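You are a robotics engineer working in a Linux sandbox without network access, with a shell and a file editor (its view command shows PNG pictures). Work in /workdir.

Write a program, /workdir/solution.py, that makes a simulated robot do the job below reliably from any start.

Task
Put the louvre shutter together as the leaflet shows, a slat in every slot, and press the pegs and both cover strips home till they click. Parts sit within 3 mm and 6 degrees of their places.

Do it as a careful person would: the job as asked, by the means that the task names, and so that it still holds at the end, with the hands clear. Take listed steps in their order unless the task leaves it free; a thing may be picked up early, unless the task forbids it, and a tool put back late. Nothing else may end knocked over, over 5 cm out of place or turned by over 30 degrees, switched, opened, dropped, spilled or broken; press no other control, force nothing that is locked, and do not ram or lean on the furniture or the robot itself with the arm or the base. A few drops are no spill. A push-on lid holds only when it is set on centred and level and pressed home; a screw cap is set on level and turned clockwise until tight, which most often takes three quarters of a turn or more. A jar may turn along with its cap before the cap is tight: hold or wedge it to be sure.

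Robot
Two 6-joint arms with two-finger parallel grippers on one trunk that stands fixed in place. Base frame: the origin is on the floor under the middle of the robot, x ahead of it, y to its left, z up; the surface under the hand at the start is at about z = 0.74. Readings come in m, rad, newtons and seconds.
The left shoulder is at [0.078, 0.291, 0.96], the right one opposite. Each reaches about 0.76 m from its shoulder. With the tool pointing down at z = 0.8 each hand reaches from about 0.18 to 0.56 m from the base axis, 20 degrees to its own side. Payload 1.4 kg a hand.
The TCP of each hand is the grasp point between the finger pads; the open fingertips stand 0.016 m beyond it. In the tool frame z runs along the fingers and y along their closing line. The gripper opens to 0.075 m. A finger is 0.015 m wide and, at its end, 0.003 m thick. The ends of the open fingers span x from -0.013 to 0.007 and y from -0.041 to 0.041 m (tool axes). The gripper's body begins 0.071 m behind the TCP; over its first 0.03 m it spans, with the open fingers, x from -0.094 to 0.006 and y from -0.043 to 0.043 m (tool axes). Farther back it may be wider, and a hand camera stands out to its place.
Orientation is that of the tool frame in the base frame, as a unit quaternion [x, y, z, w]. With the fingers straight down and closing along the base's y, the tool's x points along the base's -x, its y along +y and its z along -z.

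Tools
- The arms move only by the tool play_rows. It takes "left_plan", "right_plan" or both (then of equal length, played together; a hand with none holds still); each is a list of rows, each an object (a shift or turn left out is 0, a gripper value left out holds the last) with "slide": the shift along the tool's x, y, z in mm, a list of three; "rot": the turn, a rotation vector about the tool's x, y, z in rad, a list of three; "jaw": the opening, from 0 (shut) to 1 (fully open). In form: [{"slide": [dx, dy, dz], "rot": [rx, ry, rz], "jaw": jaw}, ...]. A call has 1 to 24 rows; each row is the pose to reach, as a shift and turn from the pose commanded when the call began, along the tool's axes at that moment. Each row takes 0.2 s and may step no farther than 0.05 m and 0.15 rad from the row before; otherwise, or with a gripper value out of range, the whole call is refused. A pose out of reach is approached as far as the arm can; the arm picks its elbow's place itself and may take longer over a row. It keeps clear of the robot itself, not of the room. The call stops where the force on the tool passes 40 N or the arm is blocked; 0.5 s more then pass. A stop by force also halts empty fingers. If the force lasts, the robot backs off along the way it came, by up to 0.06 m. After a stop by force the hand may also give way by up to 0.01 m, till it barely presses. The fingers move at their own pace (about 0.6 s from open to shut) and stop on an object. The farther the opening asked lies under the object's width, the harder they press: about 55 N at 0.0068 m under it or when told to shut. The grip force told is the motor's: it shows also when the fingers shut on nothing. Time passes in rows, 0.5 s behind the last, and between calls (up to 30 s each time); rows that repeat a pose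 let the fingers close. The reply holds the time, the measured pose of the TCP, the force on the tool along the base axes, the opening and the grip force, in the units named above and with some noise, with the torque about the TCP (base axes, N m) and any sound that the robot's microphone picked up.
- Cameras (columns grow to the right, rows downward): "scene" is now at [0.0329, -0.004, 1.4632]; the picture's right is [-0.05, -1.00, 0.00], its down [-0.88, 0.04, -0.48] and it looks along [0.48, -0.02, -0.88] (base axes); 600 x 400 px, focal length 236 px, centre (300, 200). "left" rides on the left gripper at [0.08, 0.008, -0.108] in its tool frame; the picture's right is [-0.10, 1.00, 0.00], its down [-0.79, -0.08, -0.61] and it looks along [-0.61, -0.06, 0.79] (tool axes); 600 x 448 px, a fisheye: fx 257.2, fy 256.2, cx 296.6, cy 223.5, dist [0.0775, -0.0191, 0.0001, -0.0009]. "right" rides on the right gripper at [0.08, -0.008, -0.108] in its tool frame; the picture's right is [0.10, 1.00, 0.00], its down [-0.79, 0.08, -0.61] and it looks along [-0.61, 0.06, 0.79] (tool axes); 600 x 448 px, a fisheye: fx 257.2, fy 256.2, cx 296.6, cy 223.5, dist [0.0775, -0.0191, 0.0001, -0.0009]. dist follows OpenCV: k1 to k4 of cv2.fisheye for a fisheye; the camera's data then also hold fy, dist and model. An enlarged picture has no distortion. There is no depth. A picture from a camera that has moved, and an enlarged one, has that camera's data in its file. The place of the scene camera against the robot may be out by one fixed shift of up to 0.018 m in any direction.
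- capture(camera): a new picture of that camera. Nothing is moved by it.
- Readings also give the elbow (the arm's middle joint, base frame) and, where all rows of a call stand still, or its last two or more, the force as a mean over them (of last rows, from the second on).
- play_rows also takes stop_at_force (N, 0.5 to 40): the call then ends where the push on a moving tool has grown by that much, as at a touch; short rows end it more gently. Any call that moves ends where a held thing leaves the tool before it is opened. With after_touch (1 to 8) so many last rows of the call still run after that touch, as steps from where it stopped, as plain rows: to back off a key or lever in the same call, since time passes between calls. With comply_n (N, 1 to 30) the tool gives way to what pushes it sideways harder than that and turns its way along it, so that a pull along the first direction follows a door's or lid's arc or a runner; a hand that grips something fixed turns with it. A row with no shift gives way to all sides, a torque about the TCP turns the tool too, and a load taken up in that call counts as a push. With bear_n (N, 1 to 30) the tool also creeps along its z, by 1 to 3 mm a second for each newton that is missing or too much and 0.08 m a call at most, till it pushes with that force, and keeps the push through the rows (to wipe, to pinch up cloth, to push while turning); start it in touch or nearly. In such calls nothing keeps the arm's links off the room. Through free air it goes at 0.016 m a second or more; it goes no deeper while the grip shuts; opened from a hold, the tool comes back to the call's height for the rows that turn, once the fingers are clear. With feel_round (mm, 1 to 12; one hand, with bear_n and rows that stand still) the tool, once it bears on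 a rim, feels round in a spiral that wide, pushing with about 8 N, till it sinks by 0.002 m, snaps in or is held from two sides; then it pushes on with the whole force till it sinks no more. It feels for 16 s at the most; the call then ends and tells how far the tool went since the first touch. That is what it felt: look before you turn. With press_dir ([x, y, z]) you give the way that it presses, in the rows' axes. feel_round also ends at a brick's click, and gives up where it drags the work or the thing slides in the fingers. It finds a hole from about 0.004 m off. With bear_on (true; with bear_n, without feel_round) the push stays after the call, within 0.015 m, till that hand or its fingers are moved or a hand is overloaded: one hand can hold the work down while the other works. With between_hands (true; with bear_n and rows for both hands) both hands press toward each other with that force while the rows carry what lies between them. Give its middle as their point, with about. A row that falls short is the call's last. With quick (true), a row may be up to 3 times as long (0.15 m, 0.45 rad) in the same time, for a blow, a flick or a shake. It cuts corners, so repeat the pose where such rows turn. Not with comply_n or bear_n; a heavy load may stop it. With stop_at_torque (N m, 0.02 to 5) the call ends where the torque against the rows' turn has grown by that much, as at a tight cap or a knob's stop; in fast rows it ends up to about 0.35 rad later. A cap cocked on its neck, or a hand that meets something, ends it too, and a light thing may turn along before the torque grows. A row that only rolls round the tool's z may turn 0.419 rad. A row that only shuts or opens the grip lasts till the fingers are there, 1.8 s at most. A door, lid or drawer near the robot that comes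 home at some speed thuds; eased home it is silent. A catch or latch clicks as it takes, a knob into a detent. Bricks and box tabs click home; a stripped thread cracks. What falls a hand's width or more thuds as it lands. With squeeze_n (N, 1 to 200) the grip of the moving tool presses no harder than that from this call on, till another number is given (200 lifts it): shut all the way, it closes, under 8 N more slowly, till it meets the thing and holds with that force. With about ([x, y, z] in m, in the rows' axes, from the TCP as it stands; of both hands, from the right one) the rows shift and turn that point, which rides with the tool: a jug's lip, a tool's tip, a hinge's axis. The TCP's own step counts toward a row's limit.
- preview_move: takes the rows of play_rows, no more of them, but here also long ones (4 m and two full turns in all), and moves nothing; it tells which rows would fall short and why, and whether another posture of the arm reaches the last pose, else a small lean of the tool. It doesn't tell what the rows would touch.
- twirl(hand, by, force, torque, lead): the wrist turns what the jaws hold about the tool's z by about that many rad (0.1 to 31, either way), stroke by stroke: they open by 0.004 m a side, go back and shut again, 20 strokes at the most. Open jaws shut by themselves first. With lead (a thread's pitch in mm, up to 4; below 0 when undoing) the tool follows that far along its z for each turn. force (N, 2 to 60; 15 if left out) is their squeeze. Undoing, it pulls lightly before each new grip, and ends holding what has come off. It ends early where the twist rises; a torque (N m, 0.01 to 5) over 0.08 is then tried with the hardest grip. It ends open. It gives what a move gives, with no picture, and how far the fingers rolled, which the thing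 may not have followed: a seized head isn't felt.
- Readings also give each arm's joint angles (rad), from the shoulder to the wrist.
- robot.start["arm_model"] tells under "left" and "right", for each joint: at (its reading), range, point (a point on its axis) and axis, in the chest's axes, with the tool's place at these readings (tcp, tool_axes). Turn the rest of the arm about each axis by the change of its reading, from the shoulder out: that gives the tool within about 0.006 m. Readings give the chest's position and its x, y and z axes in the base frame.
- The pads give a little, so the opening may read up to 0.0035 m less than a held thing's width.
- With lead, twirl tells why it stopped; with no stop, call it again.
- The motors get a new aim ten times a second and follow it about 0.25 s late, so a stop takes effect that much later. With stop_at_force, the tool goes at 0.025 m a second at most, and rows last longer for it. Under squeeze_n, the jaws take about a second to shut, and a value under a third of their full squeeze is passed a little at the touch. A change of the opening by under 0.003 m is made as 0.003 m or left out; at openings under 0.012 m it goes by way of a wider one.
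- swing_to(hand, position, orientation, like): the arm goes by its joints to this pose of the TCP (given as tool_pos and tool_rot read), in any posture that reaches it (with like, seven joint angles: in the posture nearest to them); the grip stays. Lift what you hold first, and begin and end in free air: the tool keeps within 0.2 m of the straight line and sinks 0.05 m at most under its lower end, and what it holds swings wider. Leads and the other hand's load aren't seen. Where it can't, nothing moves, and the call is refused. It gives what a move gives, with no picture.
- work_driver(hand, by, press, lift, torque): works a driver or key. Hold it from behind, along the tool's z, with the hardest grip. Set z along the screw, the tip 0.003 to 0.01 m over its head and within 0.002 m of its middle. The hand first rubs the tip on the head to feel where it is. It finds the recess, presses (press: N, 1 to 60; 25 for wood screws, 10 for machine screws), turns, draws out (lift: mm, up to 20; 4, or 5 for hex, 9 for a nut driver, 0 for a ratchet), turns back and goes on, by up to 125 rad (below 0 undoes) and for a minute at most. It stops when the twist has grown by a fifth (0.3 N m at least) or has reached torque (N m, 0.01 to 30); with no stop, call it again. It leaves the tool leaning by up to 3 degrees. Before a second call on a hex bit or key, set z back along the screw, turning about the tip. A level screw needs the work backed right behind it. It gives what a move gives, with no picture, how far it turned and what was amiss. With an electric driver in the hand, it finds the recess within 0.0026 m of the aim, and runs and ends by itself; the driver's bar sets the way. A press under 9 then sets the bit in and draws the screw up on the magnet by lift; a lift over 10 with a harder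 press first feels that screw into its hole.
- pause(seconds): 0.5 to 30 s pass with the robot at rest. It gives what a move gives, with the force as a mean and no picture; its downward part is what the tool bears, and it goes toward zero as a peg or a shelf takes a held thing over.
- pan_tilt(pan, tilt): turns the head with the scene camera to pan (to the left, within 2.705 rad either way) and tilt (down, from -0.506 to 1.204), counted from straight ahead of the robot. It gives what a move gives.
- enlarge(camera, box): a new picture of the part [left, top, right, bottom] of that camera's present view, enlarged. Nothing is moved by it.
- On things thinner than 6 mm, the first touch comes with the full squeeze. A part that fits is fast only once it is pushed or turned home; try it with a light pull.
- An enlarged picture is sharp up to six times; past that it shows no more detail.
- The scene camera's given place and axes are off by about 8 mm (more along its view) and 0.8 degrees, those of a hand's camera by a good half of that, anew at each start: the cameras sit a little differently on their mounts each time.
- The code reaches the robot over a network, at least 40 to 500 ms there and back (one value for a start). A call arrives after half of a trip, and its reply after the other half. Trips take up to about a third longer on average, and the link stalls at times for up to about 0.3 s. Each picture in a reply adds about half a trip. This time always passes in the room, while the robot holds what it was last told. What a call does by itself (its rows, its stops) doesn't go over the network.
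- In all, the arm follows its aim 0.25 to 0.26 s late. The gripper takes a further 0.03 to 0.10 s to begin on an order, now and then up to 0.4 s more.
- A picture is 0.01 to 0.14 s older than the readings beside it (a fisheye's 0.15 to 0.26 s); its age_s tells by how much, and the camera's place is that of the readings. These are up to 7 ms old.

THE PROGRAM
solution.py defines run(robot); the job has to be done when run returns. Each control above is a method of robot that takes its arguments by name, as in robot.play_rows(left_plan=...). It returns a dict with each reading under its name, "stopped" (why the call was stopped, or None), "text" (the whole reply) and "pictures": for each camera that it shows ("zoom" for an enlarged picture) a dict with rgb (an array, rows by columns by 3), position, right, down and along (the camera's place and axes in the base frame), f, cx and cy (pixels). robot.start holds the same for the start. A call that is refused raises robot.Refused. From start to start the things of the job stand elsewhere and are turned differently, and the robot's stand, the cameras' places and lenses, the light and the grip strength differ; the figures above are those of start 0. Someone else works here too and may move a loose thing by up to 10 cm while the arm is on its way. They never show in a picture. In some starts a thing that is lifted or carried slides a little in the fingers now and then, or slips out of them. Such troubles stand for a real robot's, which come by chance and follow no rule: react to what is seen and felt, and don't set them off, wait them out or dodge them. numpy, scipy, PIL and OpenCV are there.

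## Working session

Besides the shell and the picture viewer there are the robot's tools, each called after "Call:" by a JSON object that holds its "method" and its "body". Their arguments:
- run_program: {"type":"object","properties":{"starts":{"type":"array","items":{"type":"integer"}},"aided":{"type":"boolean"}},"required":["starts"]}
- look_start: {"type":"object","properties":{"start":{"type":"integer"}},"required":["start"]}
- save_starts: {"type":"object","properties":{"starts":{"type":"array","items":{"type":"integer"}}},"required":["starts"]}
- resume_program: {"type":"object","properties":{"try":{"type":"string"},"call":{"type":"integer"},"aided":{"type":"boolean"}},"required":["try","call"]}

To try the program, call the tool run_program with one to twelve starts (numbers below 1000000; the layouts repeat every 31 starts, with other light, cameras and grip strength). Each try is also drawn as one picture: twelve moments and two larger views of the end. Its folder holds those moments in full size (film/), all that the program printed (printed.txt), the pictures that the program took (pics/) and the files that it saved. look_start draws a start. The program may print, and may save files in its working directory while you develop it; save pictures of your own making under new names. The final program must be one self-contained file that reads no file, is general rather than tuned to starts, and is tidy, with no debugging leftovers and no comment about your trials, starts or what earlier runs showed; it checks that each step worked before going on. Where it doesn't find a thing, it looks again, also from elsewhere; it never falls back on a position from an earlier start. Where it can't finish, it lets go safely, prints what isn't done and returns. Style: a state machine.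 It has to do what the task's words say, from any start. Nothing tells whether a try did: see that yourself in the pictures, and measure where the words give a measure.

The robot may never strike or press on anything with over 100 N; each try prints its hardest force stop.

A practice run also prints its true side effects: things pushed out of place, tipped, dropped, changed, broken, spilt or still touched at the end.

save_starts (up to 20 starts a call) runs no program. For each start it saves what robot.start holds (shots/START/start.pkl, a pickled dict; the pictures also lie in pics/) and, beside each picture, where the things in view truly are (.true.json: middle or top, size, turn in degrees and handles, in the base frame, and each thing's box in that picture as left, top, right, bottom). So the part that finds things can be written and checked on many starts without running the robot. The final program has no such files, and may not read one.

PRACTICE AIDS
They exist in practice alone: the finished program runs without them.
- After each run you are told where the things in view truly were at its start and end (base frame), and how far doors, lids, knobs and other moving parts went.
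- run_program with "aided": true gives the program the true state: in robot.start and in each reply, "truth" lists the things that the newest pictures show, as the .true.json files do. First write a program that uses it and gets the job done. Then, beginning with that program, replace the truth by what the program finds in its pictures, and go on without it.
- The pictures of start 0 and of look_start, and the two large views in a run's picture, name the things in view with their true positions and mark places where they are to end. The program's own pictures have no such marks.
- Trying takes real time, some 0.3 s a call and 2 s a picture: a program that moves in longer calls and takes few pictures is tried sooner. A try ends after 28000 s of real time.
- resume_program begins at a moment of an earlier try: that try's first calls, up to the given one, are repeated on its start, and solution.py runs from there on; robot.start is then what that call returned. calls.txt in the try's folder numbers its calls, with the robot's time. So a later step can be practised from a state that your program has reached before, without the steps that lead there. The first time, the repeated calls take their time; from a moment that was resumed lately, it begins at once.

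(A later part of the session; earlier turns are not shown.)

```bash
cd /workdir; cat src/h_plan.py
```

```text
# ---------------------------------------------------------------- planning

TRUNK = [(shift(0.03, 0, 0.818), np.array([0.14, 0.38, 0.048]))] + [
    (shift(0.06, 0.3 * side, 0.9), np.array([0.065, 0.065, 0.05])) for side in (-1, 1)]
LOW_THINGS = TABLE + 50 * MM
UNFINISHED = 100
LYING = {'peg': turn(y=np.pi / 2), 'slat': turn(x=np.pi / 2)}
SHUT, ALL_ROUND = 0.0, np.arange(16) * np.pi / 8


def lattice(xs, ys, yaws):
    return np.array([flat(x, y, BAR_Z, yaw) for x, y, yaw in itertools.product(xs, ys, yaws)])


def spread(poses, points):
    """Points (P, 3) placed by many poses (N, 4, 4)."""
    return points @ poses[:, :3, :3].transpose(0, 2, 1) + poses[:, None, :3, 3]


def raised(q, rise, fold=0.0):
    """Joint angles with the upper arm swung back, the elbow folded, and the tool's lean kept."""
    higher = q + rise * np.array([0, -1, fold, 1 - fold, 0, 0])
    return np.clip(higher, np.minimum(q, JOINT_MIN + 0.08), np.maximum(q, JOINT_MAX - 0.08))


# A hand takes a part with a grasp, and uses a skill to bring it to a target pose, which may be that of a seat.
Move = collections.namedtuple('Move', 'cost skill hand part grasp target seat', defaults=[None])


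def dearer(move, cost):
    return move._replace(cost=move.cost + cost)


def cheapest(moves):
    return min((move for move in moves if move and np.isfinite(move.cost)), key=lambda move: move.cost, default=None)


class Planner:
    """Rates poses by the room that the joints and the hand have there, and chooses moves by that.

    A layout maps parts to their poses. The margin is room that is asked for beyond the usual.
    """

    def __init__(self, cell, bench):
        self.cell, self.kit, self.bench, self.margin = cell, cell.kit, bench, 0.0
        self.buffers = lattice(np.arange(bench.front + 0.02, 0.62, 0.025), np.arange(-0.5, 0.2, 0.025),
                               np.arange(24) * np.pi / 12)

    def leniently(self, plan, *arguments, margins=(0, -4 * MM, -8 * MM)):
        """What a planning method finds with the widest of some margins."""
        for self.margin in margins:
            found = plan(*arguments)
            if found:
                break
        print('MARGIN', mm(self.margin), bool(found)) if self.margin != margins[0] else None  #dbg
        self.margin = 0.0
        return found

    def gaps(self, points, layout, avoid=None):
        """How far points are from everything on and round the bench, and from some spheres."""
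        at, z = cells(points), points[..., 2]
        gap = np.minimum(np.hypot(self.bench.to_low[at], np.maximum(z - LOW_THINGS, 0)), self.bench.to_tall[at])
        gap = np.minimum(gap, z - TABLE)
        for T, half in TRUNK + [(T, part.shape.half) for part, T in layout.items()]:
            gap = np.minimum(gap, box_distance(points, T, half))
        if avoid is not None:
            gap = np.minimum(gap, (norm(points[..., None, :] - avoid[0]) - avoid[1]).min(-1))
        return gap

    def clearance(self, hand, T, q, opening, layout, touched=(), avoid=None):
        """The least gap round an arm at N poses; its fingers may be at the touched parts, and on what bears a stray."""
        centres, radii = hand.spheres(T, q, opening)
        body = radii > 2 * MM
        centres[:, ~body, 2] += 3 * MM * any(part.astray for part in touched)
        gap = self.gaps(centres, {part: U for part, U in layout.items() if part not in touched}, avoid)
        gap -= radii + self.margin * body
        for part in set(touched) & set(layout):
            gap[:, body] = np.minimum(gap[:, body], box_distance(centres[:, body], layout[part], part.shape.half)
                                      - radii[body] + 4 * MM)
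        return gap.min(-1)

    @staticmethod
    def ways(hand, goal):
        """Ways through joint angles to a goal: ever higher ones, then some that turn the wrist apart from the rest."""
        lifts = [(raised(hand.arm.q, *lift), raised(goal, *lift))
                 for lift in ((0.15, 0), (0.3, 0.3), (0.5, 0.6), (0.7, 1.2))]
        places = itertools.product((0.42, 0.34, 0.49), np.array([0.12, 0.0, 0.24]) * hand.side, (0.89, 0.97))
        in_the_open = [q for q in (inverse(hand.side, tool_down(0, place)) for place in places) if leeway(q) > 0.08]
        yield [goal]
        yield from ([a, b, goal] for a, b in lifts)
        for a, b in lifts[:2]:
            for via in [a, b] + in_the_open:
                before, after = np.r_[via[:5], a[5]], np.r_[via[:5], b[5]]
                yield from ([a, *stops, b, goal] for stops in ([before, after], [before], [after]))

    def route(self, hand, goal):
        """The first way to a goal that keeps clear of everything, or else the one that comes nearest to that."""
        start, layout, part = hand.arm.q, self.kit.layout(hand.held), hand.held
        avoid, best = self.cell.other(hand).bulk(), []
        for stops in self.ways(hand, goal):
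            q = np.vstack([np.linspace(a, b, 6 + int(np.abs(b - a).max() / 0.08))
                           for a, b in zip([start] + stops, stops)])
            T = np.array([hand.arm.pose_at(angles) for angles in q])
            gap = self.clearance(hand, T, q, hand.width, layout, avoid=avoid)
            if part:
                gap = np.minimum(gap, self.gaps(spread(T @ part.T, part.shape.hull()), layout, avoid).min(-1))
            ends = np.minimum(norm(T[:, :3, 3] - T[0, :3, 3]) / 4 + min(gap[0], 0),
                              norm(T[:, :3, 3] - T[-1, :3, 3]) / 4 + min(gap[-1], 0))
            best.append(((gap - np.minimum(ends, 28 * MM)).min(), stops))
            if max(room for room, _ in best) >= -3 * MM * (len(best) > 4):
                break
        print('route', np.round([b[0] for b in best[:5]], 3), len(best), round(max(b[0] for b in best), 3)) if len(best) > 4 else None  #dbg
        return max(best, key=lambda route: route[0])[1]

    def rate(self, hand, T, away, least, layout=None, opening=SHUT, **more):
        """The cost of tool poses (..., 4, 4), each with a second pose that the tool also has to reach."""
        q, least = hand.arm.rough_joints(T), least + 4 * self.margin
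        room = np.minimum(leeway(q), leeway(hand.arm.rough_joints(away)) + 0.03)
        cost = np.where(room > least, 0.15 / np.maximum(room, least), np.inf)
        fine = np.isfinite(cost)
        if layout is not None and fine.any():
            gap = self.clearance(hand, T[fine], q[fine], np.broadcast_to(opening, fine.shape)[fine], layout, **more)
            cost[fine] += np.where(gap > 0, 3 * MM / (np.abs(gap) + 2 * MM), np.inf)
        return cost

    def taking(self, hand, part, T, layout=None):
        """Costs (..., turns, grasps) of taking a part at poses (..., 4, 4)."""
        grasps = part.grasps
        tools = T[..., None, None, :, :] @ grasps.turns[:, None] @ grasps.taken
        return grasps.cost + self.rate(hand, tools, shift(z=30 * MM) @ tools, 0.1, layout, grasps.opening,
                                       touched=[part])

    def placing(self, hand, part, T, seat=None, layout=None, held=None):
        """Costs (..., turns, grasps) of bringing a part to poses (..., 4, 4) on the bench or in a seat."""
        grasps, free = part.grasps, seat is None or not seat.depth
        held = grasps.held if held is None else held
        tools = (T if free else T @ seat.outside(grasps.short))[..., None, None, :, :] @ grasps.turns[:, None] @ held
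        away = shift(z=30 * MM) @ T if free else T @ seat.outside(seat.depth + 10 * MM)
        away = away[..., None, None, :, :] @ grasps.turns[:, None] @ held
        touched = [] if part.bulky else [p for p in layout or () if p.seat]
        opening = 2 * part.shape.half[np.abs(held[:, :3, 1]).argmax(1)] + 12 * MM
        cost = self.rate(hand, tools, away, 0.11 if free else 0.13, layout, opening, touched=touched + [part])
        if seat in self.kit.frame_seats[1:3]:
            ready = seat.local @ seat.outside(seat.depth) @ grasps.turns[:, None] @ held
            cost += 1.5 * (1 - hand.would_see(ready, seat.mouths))
        return cost

    def transfer(self, part, layout, target, seat=None):
        """The best move of a part to a pose, if there is one."""
        rest, moves = {p: T for p, T in layout.items() if p is not part}, []
        if part in self.kit.bars and self.crowding(part, target, seat, rest):
            return None
        for hand in self.cell.hands:
            first = self.taking(hand, part, layout[part], layout)
            if np.isinf(first).all():
                continue
            last = self.placing(hand, part, target, seat, rest)
            costs = first + last.min(0) + part.mistrust(hand)
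            grasp, end = part.grasps.pick(costs), part.grasps.turns[last[:, costs.min(0).argmin()].argmin()]
            move = Move(costs.min(), 'insert' if seat and seat.depth else 'lay', hand, part, grasp, target @ end, seat)
            if seat in self.kit.frame_seats[1:] and np.isfinite(move.cost):
                bulks = [hand.bulk(target @ seat.outside(out) @ end @ grasp.held) for out in (0, seat.depth)]
                move = dearer(move, min(self.bracing(self.cell.other(hand), seat, rest, bulks)[0], 4) - 1)
            moves.append(move)
        return cheapest(moves)

    def going_on(self, hand, layout, site, seat):
        """The move that brings a held part to a seat just as it is held, if there is one."""
        part, target = hand.held, site @ self.kit.planned(seat)
        costs = self.placing(hand, part, target, seat, layout, inv(part.T)[None])[:, 0]
        return cheapest([Move(costs.min(), 'insert', hand, part, None, target @ part.grasps.turns[costs.argmin()], seat)])

    def fingering(self, hand, T, spots, costs, layout, avoid=None, watched=None, yaws=ALL_ROUND):
        """The cost and the pose of shut fingers on the best of some spots (N, 4, 4) of a part at pose T."""
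        leans = np.array([0, -0.25, -0.5, -0.65, 0.2])
        local = spots[:, None, None] @ [[turn(z=yaw) @ tip_grasp(0, 0, pitch) for pitch in leans] for yaw in yaws]
        cost = self.rate(hand, T @ local, shift(z=30 * MM) @ T @ local, 0.11, layout,
                         touched=[part for part in layout if part.seat], avoid=avoid)
        cost += costs[:, None, None] + 3 * leans ** 2
        if watched is not None:
            cost += 0.6 * (1 - hand.would_see(local, watched))
        return cost.min(), local.reshape(-1, 4, 4)[cost.argmin()]

    def bracing(self, hand, seat, layout, bulks):
        """Where a hand can hold the first stile down while the other, with those bulks, fills a seat."""
        xs = np.array([-115, -85, -55, -25, 0, 25, 55, 85, 115]) * MM
        toward = np.sign(seat.local[0, 3])
        xs = xs[xs * toward > -60 * MM]
        avoid = np.vstack([bulk[0] for bulk in bulks]), np.concatenate([bulk[1] for bulk in bulks])
        return self.fingering(hand, layout[seat.host], np.array([shift(x, 5 * MM, 16 * MM) for x in xs]),
                              (6 if toward else 12) * np.abs(xs - 0.05 * toward), layout, avoid, seat.mouths)

    def tamping(self, part, x):
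        """The move in which shut fingers press on a part, at some place along it."""
        spot, moves = shift(x, 0, part.shape.half[2]), []
        for hand in self.cell.hands:
            cost, local = self.fingering(hand, part.world(), spot[None], np.zeros(1), self.kit.layout(),
                                         yaws=(0, np.pi) if part.name == 'slat' else ALL_ROUND)
            moves.append(Move(cost, 'tamp', hand, part, Grasp(None, local, None, SHUT, 0), None, part.seat))
        return cheapest(moves)

    def squaring(self):
        """The move in which a hand takes a stile by one of its pegs, to slide it along."""
        layout, moves = self.kit.layout(), []
        for hand, seat in itertools.product(self.cell.hands, self.kit.peg_seats):
            if seat.part:
                costs = self.taking(hand, seat.part, layout[seat.part], layout)
                moves.append(Move(costs.min(), 'square', hand, seat.part, seat.part.grasps.pick(costs), None, seat))
        return cheapest(moves)

    def dragging(self, site):
        """The move in which a hand takes the frame by its first stile, to slide it to a site."""
        stile, layout, moves = self.kit.stiles[0], self.kit.layout(), []
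        moved = {part: site @ inv(layout[stile]) @ T if part.seat else T for part, T in layout.items()}
        for hand in self.cell.hands:
            costs = self.taking(hand, stile, layout[stile], layout) + self.taking(hand, stile, site, moved)
            costs[:, stile.grasps.roll != 0] = np.inf
            moves.append(Move(costs.min(), 'drag', hand, stile, stile.grasps.pick(costs), site))
        return cheapest(moves)

    def crowding(self, part, target, seat, layout):
        """The loose bars that lie where a bar is to go, or in its way there."""
        poses = [target, target @ seat.outside(seat.depth + 8 * MM)] if seat else [target]
        points = spread(np.array(poses), part.shape.rim())
        return [p for p in self.kit.bars if p in layout and not p.seat
                and box_distance(points, layout[p], p.shape.half).min() < 8 * MM]

    def floor_room(self, points, layout):
        """How far flat things, given as points (N, P, 3), are from all else and from the bench's edge."""
        gap = self.bench.room[cells(points)].min(-1)
        for part, T in layout.items():
            near = gap > 0
            gap[near] = np.minimum(gap[near], box_distance(points[near], T, part.shape.half).min(-1))
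        return gap

    def set_aside(self, part, layout, site, far):
        """The best move of a bar to a free spot from which it can later be brought to its seat."""
        seat = next(seat for seat in self.kit.frame_seats if part in self.kit.suiting(seat) and not seat.part)
        rest = {p: T for p, T in layout.items() if p is not part}
        points = spread(self.buffers, part.shape.rim())
        room = np.min([self.floor_room(points, rest), self.lane_room(points, far),
                       box_distance(points, site @ FRAME_BOX[0], FRAME_BOX[1]).min(-1)], 0)
        spots, room = self.buffers[room > 14 * MM], room[room > 14 * MM]
        if seat is self.kit.frame_seats[-1] and all(rail.seat for rail in self.kit.rails):
            on_rails = [site @ shift(0, y * MM, 32 * MM) for y in (-55, -80, -105)]
            spots, room = np.concatenate([spots, on_rails]), np.r_[room, [14 * MM] * 3]
        there = onward = np.inf
        for hand in self.cell.hands:
            first = self.taking(hand, part, layout[part], layout).min(0)
            last = self.placing(hand, part, site @ seat.local, seat).min(0)
            there = np.minimum(there, self.spot_costs(hand, part, spots, part.grasps.held, first))
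            onward = np.minimum(onward, self.spot_costs(hand, part, spots, part.grasps.taken, last + part.grasps.cost))
        cost, moves = there + np.minimum(onward, 12) + 0.015 / room, []
        for k in np.argsort(cost)[:8]:
            move = self.transfer(part, layout, spots[k]) if np.isfinite(cost[k]) else None
            moves.append(move and dearer(move, min(onward[k], 12) + 0.015 / room[k]))
        return cheapest(moves)

    def spot_costs(self, hand, part, spots, tools, costs):
        """For many spots, the cost of the best of the few cheapest grasps, by reach alone."""
        few = np.argsort(costs + np.abs(part.grasps.roll))[:60]
        poses = spots[:, None, None] @ part.grasps.turns[:, None] @ tools[few]
        return (self.rate(hand, poses, shift(z=30 * MM) @ poses, 0.13) + costs[few]).min((1, 2))

    def delivery(self, layout, site, seat, parts=None):
        target = site @ self.kit.planned(seat)
        return cheapest([self.transfer(part, layout, target, seat) for part in parts or self.kit.suiting(seat)
                         if part in layout and not part.seat])

    def laying_back(self, hand):
        """The pose, where it came from or near there, at which a hand can lay down what it holds."""
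        part, (stand, T) = hand.held, hand.held.origin
        origin, layout = stand.world() @ T if stand else T, self.kit.layout(part)
        if part not in self.kit.bars:
            return origin
        spots = np.concatenate([[origin], self.buffers])
        spots = spots[self.floor_room(spread(spots, part.shape.rim()), layout) > 6 * MM]
        moved = apart(spots, origin)
        near = np.argsort(moved)[:500]
        costs = self.placing(hand, part, spots[near], None, layout, inv(part.T)[None])[..., 0] + 20 * moved[near, None]
        if not np.isfinite(costs).any():
            return origin
        spot, end = np.unravel_index(costs.argmin(), costs.shape)
        return spots[near[spot]] @ part.grasps.turns[end]

    def is_far(self, bar, T):
        """Whether no hand can take a bar without rolling it far over."""
        easy = np.abs(bar.grasps.roll) < 0.3
        return min((self.taking(hand, bar, T) - bar.grasps.cost)[:, easy].min() for hand in self.cell.hands) > 1.35

    def far_bars(self, layout):
        """The loose bars that are far, with their poses turned so that y points away from the robot."""
        return {bar: layout[bar] @ turn(z=np.pi * (layout[bar][0, 1] < 0)) for bar in self.kit.bars
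                if bar in layout and not bar.seat and self.is_far(bar, layout[bar])}

    def lane_room(self, points, far):
        """How far flat things, given as points (N, P, 3), are from the lanes along which far bars are drawn in."""
        return np.min([np.ones(len(points))] + [
            box_distance(points, T @ shift(y=-0.06), bar.shape.half + (0, 0.06, 0)).min(-1) for bar, T in far.items()], 0)

    def raking(self, bar, T, layout, slant):
        """The move in which the back of a finger draws a far bar toward the robot, as far as there is room."""
        stops = np.array([T @ shift(slant * way, -way) for way in np.arange(12) * 10 * MM])
        room = self.floor_room(spread(stops, bar.shape.rim()), {p: U for p, U in layout.items() if p is not bar})
        room[0], near = 1, next((k for k, U in enumerate(stops) if not self.is_far(bar, U)), len(stops))
        stops = stops[np.minimum.accumulate(room) > 16 * MM][:near + 4]
        ways = np.array(list(itertools.product((0.55, 0.7, 0.85, 1.0, 1.1), (0, -0.2, 0.2), (0, np.pi))))
        local = np.array([shift(0, 18 * MM, 16 * MM) @ turn(x=roll) @ shift(y=4 * MM) @ turn(z=flip) @ DOWN
                          @ turn(y=pitch) for roll, pitch, flip in ways])
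        moves = []
        for hand in self.cell.hands:
            costs = 2 * ways[:, 0] + 3 * ways[:, 1] ** 2 + np.maximum.accumulate([
                self.rate(hand, U @ local, shift(z=30 * MM) @ U @ local, 0.1, {**layout, bar: U}, touched=[bar])
                for U in stops])
            for k in range(3, len(stops)):
                grasp = Grasp(None, inv(layout[bar]) @ T @ local[costs[k].argmin()], None, SHUT, 0)
                moves.append(Move(costs[k].min() + 0.4 * (near + 3 - k) + abs(slant), 'rake', hand, bar, grasp,
                                  stops[k] @ inv(T) @ layout[bar]))
        return cheapest(moves)

    def step_forward(self, layout, site, seat):
        """Far bars are drawn in as soon as may be, as the frame could come to lie in their way."""
        rakes = [self.raking(bar, T, layout, slant) for bar, T in self.far_bars(layout).items()
                 for slant in (0, -0.25, 0.25)]
        return cheapest(rakes) or self.delivery(layout, site, seat)

    def bar_move(self, layout, site, seat):
        """The move that fills a seat of the frame, or else one that clears the way or brings a bar nearer."""
        move = self.step_forward(layout, site, seat)
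        if move and (move.cost < 6 or not move.seat):
            return move
        loose, far = [part for part in self.kit.bars if part in layout and not part.seat], self.far_bars(layout)
        wanted = [part for part in loose if part in self.kit.suiting(seat)]
        crowd = self.crowding(self.kit.suiting(seat)[0], site @ seat.local, seat, layout)
        rims = {part: apply(layout[part], part.shape.rim()) for part in loose if part not in wanted + list(far)}
        in_lanes = [part for part, rim in rims.items() if self.lane_room(rim[None], far) < 10 * MM]
        inside = [part for part, rim in rims.items()
                  if box_distance(rim, site @ FRAME_BOX[0], FRAME_BOX[1]).min() < 10 * MM]
        groups = [wanted] if move else [[p for p in crowd if [p] != wanted], wanted, in_lanes or inside, loose]
        for group, progress in zip(groups, (not move, False, True, False)):
            options = []
            for option in filter(None, (self.set_aside(part, layout, site, far) for part in group)):
                after = self.step_forward({**layout, option.part: option.target}, site, seat)
                if (after and (not move or option.cost + 1 < move.cost)) or progress:
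                    options.append(option)
            if options:
                return cheapest(options)
        return move

    def drawing(self, layout, slats):
        """Slides the rack nearer if the last of its slats is out of reach, and back once that is needless."""
        T = layout[self.kit.rack]
        way = -T[:3, 1] * np.sign(T[0, 1])

        def reach(distance):
            return min(self.taking(hand, slats[-1], shift(*distance * way) @ layout[slats[-1]]).min()
                       for hand in self.cell.hands)

        if reach(0) > 1.65:
            distance = next((d for d in np.arange(25, 200, 10) * MM if reach(d - 10 * MM) < 1.1), 0)
        else:
            distance = -self.kit.drawn * (self.kit.drawn > 25 * MM and reach(-self.kit.drawn) < 1.3)
        moves = []
        for hand, slat in itertools.product(self.cell.hands, slats if distance else ()):
            target = shift(*distance * way) @ layout[slat]
            costs = self.taking(hand, slat, layout[slat], layout) + self.taking(hand, slat, target)
            moves.append(Move(costs.min(), 'draw', hand, slat, slat.grasps.pick(costs), target))
        return cheapest(moves)

    def slat_move(self, layout, site, seat):
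        """The slats are taken from the rack's far end, so that the near ones are left to slide it by."""
        slats = sorted(set(self.kit.carried_by(self.kit.rack)) & set(layout), key=lambda slat: layout[slat][0, 3])
        moves = (self.delivery(layout, site, seat, [slat]) for slat in reversed(slats))
        return slats and self.drawing(layout, slats) or next(filter(None, moves), None)

    def stray_move(self, part, layout, site, seat):
        """The move that brings a part that has gone astray to a seat, or else to where it lies better."""
        move = self.delivery(layout, site, seat, [part])
        if move or part.name == 'strip':
            return move
        rest, lying = {p: T for p, T in layout.items() if p is not part}, LYING[part.name]
        spots = self.buffers[::5] @ shift(z=TABLE + part.shape.half[1] - BAR_Z) @ lying
        spots = spots[self.floor_room(spread(spots, block(part.shape.half)), rest) > 30 * MM]
        there = onward = np.inf
        for hand in self.cell.hands:
            first = self.taking(hand, part, layout[part], layout).min(0)
            last = self.placing(hand, part, site @ self.kit.planned(seat), seat, rest).min(0)
            level = part.grasps.turns[(lying @ part.grasps.turns)[:, 2, :3] @ part.grasps.held[-1, :3, 2] < -0.8]
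            tools = spots[:, None, None] @ level[:, None] @ part.grasps.held
            reach = self.rate(hand, tools, shift(z=30 * MM) @ tools, 0.13).min(1)
            there, onward = np.minimum(there, (reach + first).min(1)), np.minimum(onward, (reach + last).min(1))
        for k in np.argsort(there + onward)[:12]:
            if np.isfinite(there + onward)[k] and self.delivery({**rest, part: spots[k]}, site, seat, [part]):
                move = move or self.transfer(part, layout, spots[k])
        return move

    def next_move(self, layout, site, seat):
        """What has gone astray is taken first, as it may lie in the way."""
        moves = (self.stray_move(part, layout, site, seat) for part in self.kit.suiting(seat)
                 if part.astray and part in layout)
        choose = {'stile': self.bar_move, 'rail': self.bar_move, 'slat': self.slat_move}.get(seat.name, self.delivery)
        return next(filter(None, moves), None) or choose(layout, site, seat)

    def lookout(self, point):
        """The move that lets an empty hand look at a point from above, if need be from farther back."""
        backs, moves = np.arange(4) * 40 * MM, []
        spots = np.array([shift(-back, 0, 80 * MM) for back in backs])
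        for hand in (hand for hand in self.cell.hands if not hand.held):
            cost, local = self.fingering(hand, shift(*point), spots, 20 * backs, self.kit.layout(),
                                         watched=block(np.array([70, 70, 0]) * MM))
            moves.append(Move(cost, 'look', hand, None, None, shift(*point) @ local))
        return cheapest(moves)

    def rehearse(self, layout, site):
        """The cost of building the shutter at a site."""
        layout, cost = dict(layout), 0.0
        seats = [seat for seat in self.kit.seats if seat not in self.kit.slat_seats[1:-1]]
        for _ in range(len(seats) + 8):
            choose = self.bar_move if seats and seats[0] in self.kit.frame_seats else self.delivery
            move = seats and choose(layout, site, seats[0])
            if not move:
                break
            layout[move.part], cost = move.target, cost + move.cost + 0.5
            if move.seat:
                seats.pop(0).fill(move.part)
        for seat in self.kit.seats:
            if seat.part:
                seat.vacate()
        return cost + (UNFINISHED + 5 * len(seats) if seats else 0)

    def site_costs(self, sites, layout):
        """By reach alone, the cost of the outermost seats of each kind at many sites."""
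        total = np.zeros(len(sites))
        for number in (16, 8, 18, 17, 4, 5, 6, 7, 0, 1, 2, 3):
            seat, fine = self.kit.seats[number], np.isfinite(total)
            part, cost = self.kit.suiting(seat)[0], np.full(fine.sum(), np.inf)
            for hand in self.cell.hands:
                first = part.grasps.cost
                if part not in self.kit.bars:
                    first = np.min([self.taking(hand, p, layout[p]).min(0) for p in self.kit.suiting(seat)], 0)
                few = np.isfinite(first) & ((part.grasps.roll == 0) | (part not in self.kit.bars))
                if few.any():
                    last = self.placing(hand, part, sites[fine] @ self.kit.planned(seat), seat,
                                        held=part.grasps.held[few])
                    cost = np.minimum(cost, (last + first[few]).min((1, 2)))
            total[fine] += cost
        return total

    def best_site(self, layout, step):
        """The cost and the pose of the first stile at which the whole shutter is easiest to build."""
        sites = lattice(np.arange(self.bench.front + 0.09, 0.6, step), np.arange(-0.3, 0.2, step),
                        np.arange(0, 2 * np.pi, 11 * step)) @ shift(y=STILE_Y)
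        area = np.array([(x, y, 0) for x in np.linspace(-155, 155, 12) for y in np.linspace(-200, 18, 9)]) * MM
        room = self.floor_room(spread(sites, area), {p: T for p, T in layout.items() if p not in self.kit.bars})
        sites, room = sites[room > 10 * MM], room[room > 10 * MM]
        cost, tried = self.site_costs(sites, layout) + 0.03 / room, [(np.inf, None)]
        while np.isfinite(cost).any() and (len(tried) < 6 or (len(tried) < 10 and min(tried)[0] > UNFINISHED)):
            k = cost.argmin()
            tried.append((cost[k] + self.rehearse(layout, sites[k]), k))
            print('site', np.round((sites[k] @ shift(y=-STILE_Y))[:2, 3], 3), round(np.degrees(yaw_of(sites[k]))), round(room[k], 3), round(cost[k], 1), round(tried[-1][0], 1))  #dbg
            cost[apart(sites, sites[k]) < 3 * step] = np.inf
        return min(tried)[0], sites[min(tried)[1]]

    def choose_site(self):
        """The site, if there is one, and on a crowded bench the move that makes room by shifting the peg holder."""
        layout, holder = self.kit.layout(), self.kit.holder
        plans = [(*self.best_site(layout, 16 * MM), None)]
        stock = [holder] + self.kit.carried_by(holder)
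        rest = {p: T for p, T in layout.items() if p not in stock}
        for way in np.array([(0, 0), (0, -35), (-25, -25), (-35, 0)])[:1 if holder.origin else None] * MM:
            moved = {p: shift(*way) @ layout[p] for p in stock}
            move = self.transfer(holder, {**rest, holder: layout[holder]}, moved[holder]) if way.any() else None
            free = move and self.floor_room(apply(moved[holder], holder.shape.rim())[None], rest) > 8 * MM
            if min(plan[0] for plan in plans) > 0.7 * UNFINISHED and (free or not way.any()):
                cost, site = self.best_site({**rest, **moved}, 10 * MM)
                plans.append((cost + 8 * way.any(), site, move))
        cost, site, move = min(plans, key=lambda plan: plan[0])
        print('SITE', [round(plan[0]) for plan in plans])  #dbg
        return (site, move) if cost < UNFINISHED or (np.isfinite(cost) and self.margin < 0) else None
```

```bash
cd /workdir; sed -n 1,300p src/i_work.py
```

```text
# ---------------------------------------------------------------- the hands' skills

HOVER = 0.07
PRESS = (10, 16, 21, 25, 29)
STUCK = {'peg': 11 * MM, 'slat': 30 * MM, 'strip': 4.5 * MM}  # standing out farther, a part has missed its way
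SUNK = -4.5 * MM  # fingers that go deeper than this have not met the part
SLID, SWUNG = np.array([2.5, 0, 1, 0, 25, 0]) * MM, np.array([4, 0, 3, 0, 150, 0]) * MM


class Worker:
    """Takes, carries and presses parts, looking with the hand's camera before each fine move."""

    def __init__(self, cell, planner):
        self.cell, self.kit, self.planner = cell, cell.kit, planner

    def travel(self, hand, goal, jaw=None):
        hand.go(self.planner.route(hand, goal), jaw=jaw, hold=2)

    def hover(self, hand, T, jaw=None):
        self.travel(hand, raised(hand.arm.joints_for(T), HOVER), jaw)

    def park(self, hand):
        if np.abs(hand.arm.q - hand.rest).max() > 0.1:
            self.travel(hand, hand.rest)

    def withdraw(self, hand):
        """Takes a hand out of close quarters by the way it came."""
        way_out, hand.way_out = hand.way_out, None
        if way_out:
            hand.relax()
            hand.line(*way_out, free=False, hold=2)

    def look(self, hand, parts, around=None):
        """Tells for each part whether the hand's camera sees it where it is believed to be."""
        view = self.cell.hand_view(hand, around)
        SEEN.clear()  #dbg
        seen = self.cell.see_all(view, parts)
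        print(NCALL[0], hand.name[0], 'look', *SEEN)  #dbg
        return seen

    def confirm(self, hand, part):
        """Makes sure that a part is where it is believed to be; if that is unclear, its neighbours vouch for it.

        A hand that misses bars time after time has to be calibrated anew.
        """
        seen = self.look(hand, self.neighbours(part))
        if seen[part] is False or True not in seen.values():
            hand.misses += part.bulky
            hand.calibrated &= hand.misses < 2
            if True in seen.values() or len(seen) == 1:
                self.kit.lose(part)
            raise Setback(f'the {part.name} is not where it was expected')
        hand.misses = 0

    def check_frame(self, seen):
        """Makes sure that the frame is in its place; what a hand's picture leaves open, the scene camera tells."""
        verdicts = [verdict for part, verdict in seen.items() if part.seat and part.bulky]
        if set(verdicts) <= {None}:
            verdicts = list(self.cell.see_all(self.cell.frame_view(), self.landmarks(self.kit.seats[0])).values())
        if verdicts.count(True) <= verdicts.count(False):
            raise Setback('the frame is not where it was')

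    def check_grip(self, hand):
        if not hand.holds():
            raise Setback(f'the {hand.held.name} is not in the fingers')

    def find_held(self, hand, view, landmarks=()):
        """Looks at a part that may have slid in the fingers; if that does not explain the picture, it has swung."""
        part = hand.held
        self.check_grip(hand)
        SEEN.clear()  #dbg
        if part.name != 'peg' or self.cell.fit(view, part).score < 0.85:
            hand.doubt_grip(SLID)
        fit = self.cell.fit(view, part)
        if fit.score < 0.75:
            self.cell.fit_wider(view, fit, lambda: hand.doubt_grip(SWUNG))
        seen = self.cell.see_all(view, [part, *landmarks])
        print(NCALL[0], hand.name[0], 'look held' if view.camera is hand.camera else 'look SCENE', *SEEN)  #dbg
        return seen

    def calibrate(self, hand):
        """Finds the errors of an arm and its camera from a look at the bars, all at once and then one by one."""
        cell = self.cell
        if hand.width > OPENING - 2 * MM:
            cell.find_fingers(hand)
        for y in (0.1, 0.2, 0.0):
            hand.arm.forget()
            self.travel(hand, hand.arm.joints_for(tool_down(0, (0.42, y * hand.side, 0.88))))
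            view = cell.hand_view(hand)
            shown = {bar: len(cell.outline(view, bar).edges) for bar in self.kit.bars if bar.known()}
            bars = sorted(shown, key=shown.get, reverse=True)
            together = cell.fit_together(view, bars)
            SEEN.clear(); SEEN.append(f'together:{together.score:.2f}/{together.count}')  #dbg
            if together.score > 0.4:
                together.accept(looseness=8)
            seen = [cell.see(view, bar, 0.6) for bar in bars if shown[bar] > 30]
            print(NCALL[0], 'calibrate', *SEEN)  #dbg
            if seen.count(True) > max(seen.count(False), 1):
                hand.calibrated, hand.misses = True, 0
                return
        hand.arm.forget()
        raise Setback(f'the {hand.name} camera does not find the bars')

    def neighbours(self, part):
        """The part and those next to it, to steady the belief before the part itself is looked at."""
        if part.seat:
            return [bar for bar in self.landmarks(part.seat) if bar is not part] + [part]
        mates = [p for p in self.kit.carried_by(part.parent) if part.parent and p is not part]
        mates.sort(key=lambda p: norm((p.world() - part.world())[:3, 3]))
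        return [part.parent] * (part.parent is self.kit.holder) + [part] + mates[:2]

    def landmarks(self, seat):
        """What shows where a seat is."""
        return sorted((part for part in self.kit.bars if part.seat), key=lambda part: part is not seat.host)

    @staticmethod
    def surroundings(part, margin):
        """Points round a peg, for an enlarged picture; larger parts need none."""
        if part.name == 'peg':
            return apply(part.world(), block(part.shape.half + margin * np.array([1, 1, 0.3])))
        return None

    def grasp(self, move):
        hand, part, grasp = move.hand, move.part, move.grasp

        def goal(out):
            return part.world() @ grasp.taken @ shift(z=-out)

        clear = (31 if part.bulky else 17) * MM
        self.hover(hand, goal(clear), grasp.opening)
        self.confirm(hand, part)
        for _ in range(3):
            hand.line(goal(clear + 7 * MM), goal(clear), hold=2)
            if self.look(hand, [part], self.surroundings(part, 22 * MM))[part] is False:
                self.confirm(hand, part)
            hand.way_out = [goal(clear)]
            hand.line(goal(clear - 2 * MM), goal(0), pace=6 * MM, force=-1.2 * EZ * part.astray, free=False)
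            miss = twist(goal(0), hand.tool())
            say(hand, 'at grasp', mm(miss))  #dbg
            if norm(miss[:3]) < (8 if part.astray else 5) * MM:
                break
            part.doubt(on_plane(2 * MM, 0.01))
        else:
            raise Setback(f'the fingers do not get round the {part.name}')
        hand.grip(SHUT)
        part.origin = part.parent, part.T @ grasp.turn
        part.put(hand.arm, inv(grasp.held @ from_twist(miss * (1, 0, 1, 0, 1, 0))), np.zeros(6))
        hand.held, hand.way_out = part, None
        hand.doubt_grip(np.array([1.2, 0.3, 0.8 + 10 * abs(grasp.roll), 8, 15, 5]) * MM * (1 + part.astray))

    def fetch(self, move):
        hand, part = move.hand, move.part
        self.grasp(move)
        if not part.seat:
            hand.line(shift(z=26 * MM) @ hand.tool(), pace=7 * MM)
        self.check_grip(hand)
        if part.name == 'strip':
            self.look(hand, [part])

    def release(self, hand, parent, T, sigma):
        """Lets the held part go, believing it at a pose, and draws the fingers back."""
        part, opening = hand.held, hand.span() + (7 if hand.held.name == 'slat' else 12) * MM
        hand.relax()
        part.place(parent, T, sigma)
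        part.last, hand.held, hand.way_out = T[:3, 3], None, None
        hand.grip(opening)
        hand.line(hand.tool() @ shift(z=-(36 if part.bulky else 20) * MM), free=False, hold=2)

    def lay(self, hand, target):
        """Lays the held part down on the bench."""
        part = hand.held

        def goal(up):
            return shift(z=up) @ target @ inv(part.T)

        self.hover(hand, goal(20 * MM))
        self.find_held(hand, self.cell.hand_view(hand))
        hand.line(goal(15 * MM), goal(6 * MM))
        hand.line(goal(0), pace=4 * MM, force=-(1.5 + part.weight) * EZ, free=False)
        say(hand, 'laid', mm(twist(goal(0), hand.tool())))  #dbg
        moved = part.world() @ inv(target)
        T = flat(*part.world()[:2, 3], target[2, 3], yaw_of(moved)) @ pose(target[:3, :3])
        self.release(hand, None, T, np.zeros(6))
        part.shoved(SHOVED)
        self.confirm(hand, part)

    def set_down(self, hand):
        """Lowers the held part where the hand is, till it meets something, and lets it go."""
        part = hand.held
        height = apply(part.world(), block(part.shape.half))[:, 2].min() - TABLE
        hand.drive(hand.straight([shift(z=-height) @ hand.tool()], 10 * MM), stop_at_force=8)
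        self.release(hand, None, part.world(), SHOVED)
        self.kit.lose(part)

    def draw(self, move):
        """Slides the rack along by one of its slats."""
        hand, slat, rack = move.hand, move.part, self.kit.rack
        way, lift = (move.target - slat.world())[:3, 3], shift(z=3 * MM)
        self.grasp(move)
        start = hand.tool()
        try:
            self.check_grip(hand)
            hand.line(lift @ start, shift(*way) @ lift @ start, pace=8 * MM, force=1.5 * unit(way), free=False, hold=2)
        finally:
            moved = unit(way) * (unit(way) @ (hand.tool() - start)[:3, 3])
            say(hand, 'drawn', mm(way), mm((hand.tool() - start)[:3, 3]))  #dbg
            self.kit.drawn -= moved[0]
            rack.place(None, shift(*moved) @ rack.world(), SHOVED)
            self.release(hand, rack, rack.world() @ slat.origin[1], Kit.IN_RACK)
        if True not in self.look(hand, self.neighbours(slat)).values():
            raise Setback('the slat rack is not where it was drawn')

    def drag(self, move):
        """Slides the frame over the bench by its first stile."""
        hand, stile = move.hand, move.part
        self.grasp(move)
        try:
            self.check_grip(hand)
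            hand.line(move.target @ inv(stile.T), pace=5 * MM, free=False, hold=2)
        finally:
            say(hand, 'dragged', mm(twist(move.target, stile.world())))  #dbg
            self.release(hand, None, flat(*stile.world()[:2, 3], BAR_Z, yaw_of(stile.world())), SHOVED)
            self.kit.shove(2)
        self.check_frame(self.look(hand, self.landmarks(stile.seat)))

    def square(self, move):
        """Slides a stile along by one of its pegs, pushing ever harder till it lies level with the other."""
        hand, seat, first = move.hand, move.seat, self.kit.stiles[0]
        self.grasp(move)
        self.check_grip(hand)
        start, way = hand.tool(), first.world()[:3, 0] * self.kit.racking() * (1 if seat.host is first else -1)
        for force in np.arange(0, 5, 0.3):
            if (hand.tool() - start)[:3, 3] @ unit(way) < norm(way) - 0.5 * MM:
                hand.push(shift(*way) @ start, force * unit(way))
                say(hand, 'squaring', round(force, 1), mm(way), mm((hand.tool() - start)[:3, 3]))  #dbg
        self.release(hand, seat.host, self.kit.seat_pose(seat) @ seat.turn, Kit.IN_HOLDER)
        self.kit.shove(1.5)
        self.look(hand, self.landmarks(seat))

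    def rake(self, move):
        """Draws a bar nearer with the back of a finger that lies on its far edge."""
        hand, bar = move.hand, move.part
        way = (move.target - bar.world())[:3, 3]

        def goal(up):
            return shift(z=up) @ bar.world() @ move.grasp.taken

        self.hover(hand, goal(20 * MM), SHUT)
        self.confirm(hand, bar)
        hand.line(goal(22 * MM), goal(12 * MM))
        hand.way_out = [goal(25 * MM)]
        hand.line(goal(0), pace=4 * MM, force=-2.5 * EZ, free=False)
        say(hand, 'on the edge', mm((hand.tool() - goal(0))[:3, 3]))  #dbg
        hand.line(shift(*way) @ goal(0), pace=6 * MM, force=(1 + bar.weight) * unit(way) - 2.5 * EZ, free=False)
        say(hand, 'raked', mm(way), mm((hand.tool() - goal(0))[:3, 3]))  #dbg
        moved = unit(way) * (unit(way) @ (hand.tool() - goal(0))[:3, 3])
        bar.place(None, shift(*moved) @ bar.world(), on_plane(8 * MM, 0.08))
        hand.way_out = [shift(z=25 * MM) @ hand.tool()]
        self.withdraw(hand)
        self.confirm(hand, bar)

    def touch(self, hand, part, local, landmarks):
        """Sets the shut fingers on a part."""
        def goal(out):
            return part.world() @ local @ shift(z=-out)

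        self.hover(hand, goal(12 * MM), SHUT)
        self.check_frame(self.look(hand, landmarks))
        hand.line(goal(14 * MM), goal(6 * MM))
        hand.way_out = [goal(22 * MM)]
        hand.line(goal(4 * MM), goal(-3 * MM), pace=4 * MM, free=False)

    def brace(self, hand, seat, bulks):
        """Holds the first stile down with a hand's fingertips, if the other arm leaves room for it."""
        cost, local = self.planner.bracing(hand, seat, self.kit.layout(self.cell.other(hand).held), bulks)
        print('brace', round(cost, 1), mm(local[:3, 3]))  #dbg
        if np.isfinite(cost):
            self.touch(hand, seat.host, local, self.landmarks(seat))
            hand.push(hand.tool(), -22 * EZ)
            say(hand, 'braced', mm(twist(seat.host.world() @ local, hand.tool())))  #dbg
            seat.host.doubt(on_plane(1.5 * MM, 0.008))
        return bool(np.isfinite(cost))

    def tamp(self, move, forces):
        """Presses on a part with the fingertips, ever harder till it snaps or is home.

        Tells how far it stands out, by the light pushes, as the fingertips give under hard ones.
        Where they slip off a slat, the picture has to tell.
        """
        hand, seat, part, local, snaps = move.hand, move.seat, move.part, move.grasp.taken, self.cell.snaps
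        self.touch(hand, part, local, self.landmarks(seat) + [part])
        home, way = self.kit.seat_pose(seat) @ seat.turn @ local, seat.direction()
        proud = np.inf

        def miss():
            return apply(hand.tool(), FINGERTIP * EZ) - apply(home, FINGERTIP * EZ)

        for force in forces:
```

```bash
cd /workdir; sed -n 300,540p src/i_work.py
```

```text
        for force in forces:
            hand.push(shift(*(3 * MM + miss() @ way) * way) @ home, force * way)
            say(hand, 'tamped', force, mm(-miss() @ way), mm(twist(home, hand.tool())))  #dbg
            proud = min(proud, -miss() @ way) if force < 26 else proud
            if (self.cell.snaps > snaps or norm(np.cross(miss(), way)) > 9 * MM
                    or (force > 15 and proud > STUCK[seat.name]) or (seat.name == 'slat' and proud < MM)):
                break
        seat.snaps += self.cell.snaps - snaps
        self.withdraw(hand)
        self.kit.settle(seat, 0 if seat.snaps else proud)
        self.kit.shove(0.6)
        seen = self.look(hand, self.landmarks(seat) + [part])[part]
        print('   to go', mm(self.kit.to_go(seat, part)))  #dbg
        return self.kit.to_go(seat, part) if proud < SUNK and seen and seat.name == 'slat' else proud


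Knack = collections.namedtuple('Knack', 'bite light firm short rock')
KNACKS = {'rail': Knack(6 * MM, 4, 6, 0.0, (0, 0.025, 0.012)),
          'stile': Knack(6 * MM, 5, 7, 0.0, (0.025, 0, 0.004)),
          'peg': Knack(8 * MM, 0, 4, 4 * MM, (0, 0, 0)),
          'slat': Knack(10 * MM, 0, 3, 0.7 * MM, (0, 0, 0)),
          'strip': Knack(5.5 * MM, 4, 5, 3 * MM, (0.02, 0, 0.008))}


class Fitting:
    """Brings the part that a hand holds into a seat.

    Its knack tells how deep it is once it has surely entered, the pushes (N) for entering and for
    going on, how far short of home the fingers may leave it, and how to rock it when it sticks.
    `bias` is how far aside the part is meant to go, and `drift` how far aside the arm is seen to trail.
    """
    PROBES = np.array([0, 0, 0, 1.8, -1.8, 3.5, -3.5]) * MM

    def __init__(self, worker, move):
        self.worker, self.kit, self.cell = worker, worker.kit, worker.cell
        self.hand, self.seat, self.part = move.hand, move.seat, move.part
        self.knack, self.eyes = KNACKS[self.part.name], [self.hand]
        self.bias, self.drift = np.zeros((2, 3))
        self.level = self.part in self.kit.bars
        self.bearing = (1 + self.part.weight) * self.level
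        ends = self.part.grasps.turns
        off = inv(self.kit.seat_pose(self.seat)) @ (self.part.world() if self.part.seat else move.target)
        self.seat.turn = ends[(ends * off).sum((1, 2)).argmax()]

    def run(self):
        if self.part.seat:
            self.brace()
            self.send_home()
            return self.let_go()
        self.arrive()
        self.brace()
        for attempt, probe in enumerate(self.PROBES):
            self.line_up(probe, low=(3.5 if attempt % 2 else 2.3) * MM)
            if self.enter() and self.send_home():
                return self.let_go()
            self.back_off(second_opinion=attempt > 0)
        raise Setback(f'the {self.part.name} does not enter its seat')

    def goal(self, out, rock=0):
        """The tool's pose with the part that far out; a slight lean is let be, as mending it stirs up friction."""
        part, seat = self.part, self.seat
        T = shift(*self.bias - self.drift) @ self.kit.seat_pose(seat, bool(part.seat)) @ seat.outside(out) @ seat.turn
        most = np.array([0.012, 0.01, min(0.25 * MM / part.shape.half[0], 0.012)]) * (0.4 if part.seat else 1)
        lean, foot = np.clip(twist(T, part.world())[3:], -most, most), shift(z=-part.shape.half[2])
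        return T @ foot @ turn(*lean + rock * np.array(self.knack.rock)) @ inv(foot) @ inv(part.T)

    def to_go(self):
        return self.kit.to_go(self.seat, self.part)

    def across(self, vector):
        way = self.seat.direction()
        return (vector - way * (vector @ way)) * (1, 1, not self.level)

    def miss(self):
        """How far the part is beside the line along which it is meant to go."""
        return self.across((self.hand.tool() - self.goal(0))[:3, 3] - self.drift)

    def aim_off(self, share):
        self.drift = np.clip(self.drift + share * self.miss(), -4 * MM, 4 * MM)

    def landmarks(self):
        return [bar for bar in self.worker.landmarks(self.seat) if bar is not self.part]

    def look(self):
        for eye in self.eyes:
            self.worker.look(eye, [self.part] + self.landmarks(), self.worker.surroundings(self.part, 35 * MM))

    def viewpoint(self, T):
        """The tool pose nearest to T, across the stiles, where the held part's near end shows before the bench."""
        hand, part, across = self.hand, self.part, self.seat.host.world()[:3, 1]
        box = block(part.shape.half)
        end = apply(part.T, box[box[:, 0] * part.T[0, 0] > 0])
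        wood = [(p.shape, U) for p, U in self.kit.layout(part).items() if {'slat'} != {p.name, part.name} <= PALE]
        for aside in sorted(np.arange(-60, 61, 5) * MM, key=abs):
            U = shift(*aside * across) @ T
            eye = apply(U, hand.mount[:3, 3])
            rays = unit(apply(U, end) - eye)
            if (leeway(hand.arm.rough_joints(U)) > 0.1
                    and all(np.isinf(first_hit(eye, rays, shape, W, 6 * MM)).all() for shape, W in wood)):
                return U
        return T

    def arrive(self, second_opinion=False):
        """Looks at the part and its seat from a little above it, on request with the scene camera as well."""
        hand, seat, worker = self.hand, self.seat, self.worker
        q = raised(hand.arm.joints_for(shift(z=25 * MM * self.level) @ self.goal(seat.depth + 8 * MM)), HOVER)
        if self.part.name in ('slat', 'strip'):
            q = hand.arm.joints_for(self.viewpoint(hand.arm.pose_at(q)))
        worker.travel(hand, q)
        worker.check_frame(worker.find_held(hand, self.cell.hand_view(hand), self.landmarks()))
        if second_opinion:
            view = self.cell.scene_view(apply(self.part.world(), block(self.part.shape.half + 30 * MM)))
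            worker.find_held(hand, view, self.landmarks())

    def brace(self):
        hand, other = self.hand, self.cell.other(self.hand)
        if self.level:
            bulks = [hand.bulk(T) for T in (None, self.goal(self.seat.depth), self.goal(0))]
            self.eyes += [other] * self.worker.brace(other, self.seat, bulks)
            if not self.part.seat:
                hand.line(shift(z=8 * MM) @ self.goal(self.seat.depth + 11 * MM))

    def line_up(self, probe, low):
        """Brings the part before the mouth; a slat comes in a little low, where its slot's floor guides it."""
        hand, slat = self.hand, self.part.name == 'slat'
        ready = self.seat.depth + (6 * MM + low if slat else 4 * MM)
        self.bias = probe * unit(self.across(hand.tool()[:3, 0])) * (not self.level) - low * unit(self.across(EZ)) * slat
        for _ in range(4):
            hand.line(self.goal(ready + 7 * MM), self.goal(ready), pace=7 * MM, free=not self.level, hold=2)
            self.aim_off(0.4)
            self.look()
            say(hand, 'ready', mm(np.r_[self.miss() @ hand.tool()[:3, :3], self.drift @ hand.tool()[:3, :3]]))  #dbg
            if norm(self.miss()) < (1.8 if slat else 1.3) * MM or (self.level and self.to_go() < self.seat.depth):
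                break
        hand.way_out = [self.goal(ready), shift(z=25 * MM) @ self.goal(ready)]

    def slide(self, until, most, stuck=False):
        """Slides the part on; where it sticks, rocks it and pushes harder, up to a limit.

        Bars slide on the bench, which brings them to the height of their mates.
        """
        hand, way = self.hand, self.seat.direction()
        stiffness, force, stride = 1 / (hand.give(way) ** 2 @ STIFFNESS), 0.3 * self.bearing, 15 * MM
        for _ in range(14):
            before = self.to_go()
            if before < until + MM:
                return True
            aim, rocked = max(before - stride, until - MM), stuck or not any(self.knack.rock)
            rocks = (1, -1, 1, -1, 0) if stuck and any(self.knack.rock) else (0,)
            hand.line(self.goal(before - MM), *(self.goal(aim, rock) for rock in rocks),
                      force=force * way - self.bearing * EZ, pace=4 * MM, free=False)
            after = self.to_go()
            say(hand, 'slide', round(force, 1), len(rocks), mm(after), mm(twist(self.goal(after), hand.tool())))  #dbg
            stuck = before - after < max(0.4 * (before - aim), 0.7 * MM)
            if stuck and rocked and force >= most:
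                break
            force = np.clip(force + max(0.6 * stiffness * (after - aim), 1.2 * stuck), 0, most)
            stride = MM if stuck else np.clip(2 * (before - after), 3 * MM, 15 * MM if force < most or not most else 4 * MM)
        return self.to_go() < until + MM

    def enter(self):
        """Tells whether the part goes in. A stile may give way to a bar, and the fingers may walk down a strip."""
        inside = self.seat.depth - self.knack.bite
        for _ in range(3):
            arrived = self.slide(max(inside - 2 * MM, 3 * MM), self.knack.light)
            if self.level or not arrived:
                self.kit.shove()
                if self.part.name == 'strip':
                    self.hand.doubt_grip(np.array([1.5, 0, 3, 0, 30, 0]) * MM)
                self.look()
            if not (arrived and inside <= self.to_go() < self.seat.depth - 2 * MM):
                break
        if self.to_go() < inside:
            self.seat.fill(self.part)
        return self.to_go() < inside

    def feel_top(self):
        """A peg that has missed its hole stands on the stile, which tells how far it reaches out of the fingers."""
        part, way, beyond = self.part, self.seat.direction(), self.seat.depth - self.to_go()
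        H = np.r_[way, np.cross(part.world()[:3, 3], way)] @ (part.jacobian() - self.seat.host.jacobian())
        self.cell.belief.update(H[None] / (1.5 * MM), [-beyond / (1.5 * MM)])

    def back_off(self, second_opinion):
        """A peg or strip that has missed stays where it came down, which tells how to aim the next time."""
        self.worker.check_grip(self.hand)
        if self.seat.name in ('peg', 'strip'):
            print('   miss', mm(self.miss()), mm(self.to_go()))  #dbg
            self.aim_off(0.5)
        if self.seat.name == 'peg' and not self.part.seat:
            self.feel_top()
        if self.part.seat:
            self.seat.vacate()
        self.hand.line(self.goal(self.seat.depth + 8 * MM), pace=6 * MM, free=False)
        self.kit.shove(0.5)
        if self.level or (self.part.name == 'peg' and not second_opinion):
            self.hand.doubt_grip(SLID / 2)
        else:
            self.arrive(second_opinion)

    def send_home(self):
        """Pushes the part as far as the fingers can take it; beside a rail they cannot follow a slat."""
        hand, seat, way, snaps = self.hand, self.seat, self.seat.direction(), self.cell.snaps
        short = max(self.knack.short, self.part.grasps.short, 21 * MM * (seat is self.kit.slat_seats[-1]))
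        self.bias = self.bias / 4
        self.slide(short, self.knack.firm)
        if self.level:
            self.square_up()
        for force in PRESS[:4] if seat.name == 'peg' and not self.part.astray else ():
            if self.cell.snaps == snaps and (force < 20 or self.to_go() < STUCK['peg']):
                hand.push(self.goal(max(self.to_go() - 3 * MM, 0)), force * way)
                say(hand, 'pressed', force, mm(self.to_go()), mm(twist(self.goal(0), hand.tool())))  #dbg
        seat.snaps += self.cell.snaps - snaps
        return seat.snaps or self.to_go() < {'slat': min(short + 10 * MM, 31 * MM), 'peg': 19.5 * MM}.get(seat.name, 1)

    def square_up(self):
        """The first stile gives way a little under the push, so the joint is looked at and mended."""
        for _ in range(4):
            self.hand.line(self.goal(self.to_go()), force=-self.bearing * EZ, pace=4 * MM, free=False, hold=2)
            self.kit.shove()
            self.look()
            say(self.hand, 'square', mm(self.to_go()), mm(self.kit.skew(self.seat, self.part)))  #dbg
            if self.to_go() < MM and self.kit.skew(self.seat, self.part) < 0.005:
                return
            self.slide(-0.5 * MM, self.knack.firm, stuck=True)

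    def let_go(self):
        hand, seat, part, worker = self.hand, self.seat, self.part, self.worker
        left = self.to_go()
        if len(self.eyes) > 1:
            hand.relax()
            worker.withdraw(self.eyes[1])
        worker.release(hand, seat.host, part.world(), SHOVED)
        self.kit.settle(seat, left)
        self.kit.shove(0.6)
        seen = [worker.look(eye, self.landmarks() + [part])[part] for eye in self.eyes]
        print('   seated', part.name, mm(left), mm(twist(seat.host.world() @ seat.local @ seat.turn, part.world())))  #dbg
        if False in seen and True not in seen and not seat.snaps:
            self.kit.lose(part)
            raise Setback(f'the {part.name} is not seen in its seat')
```

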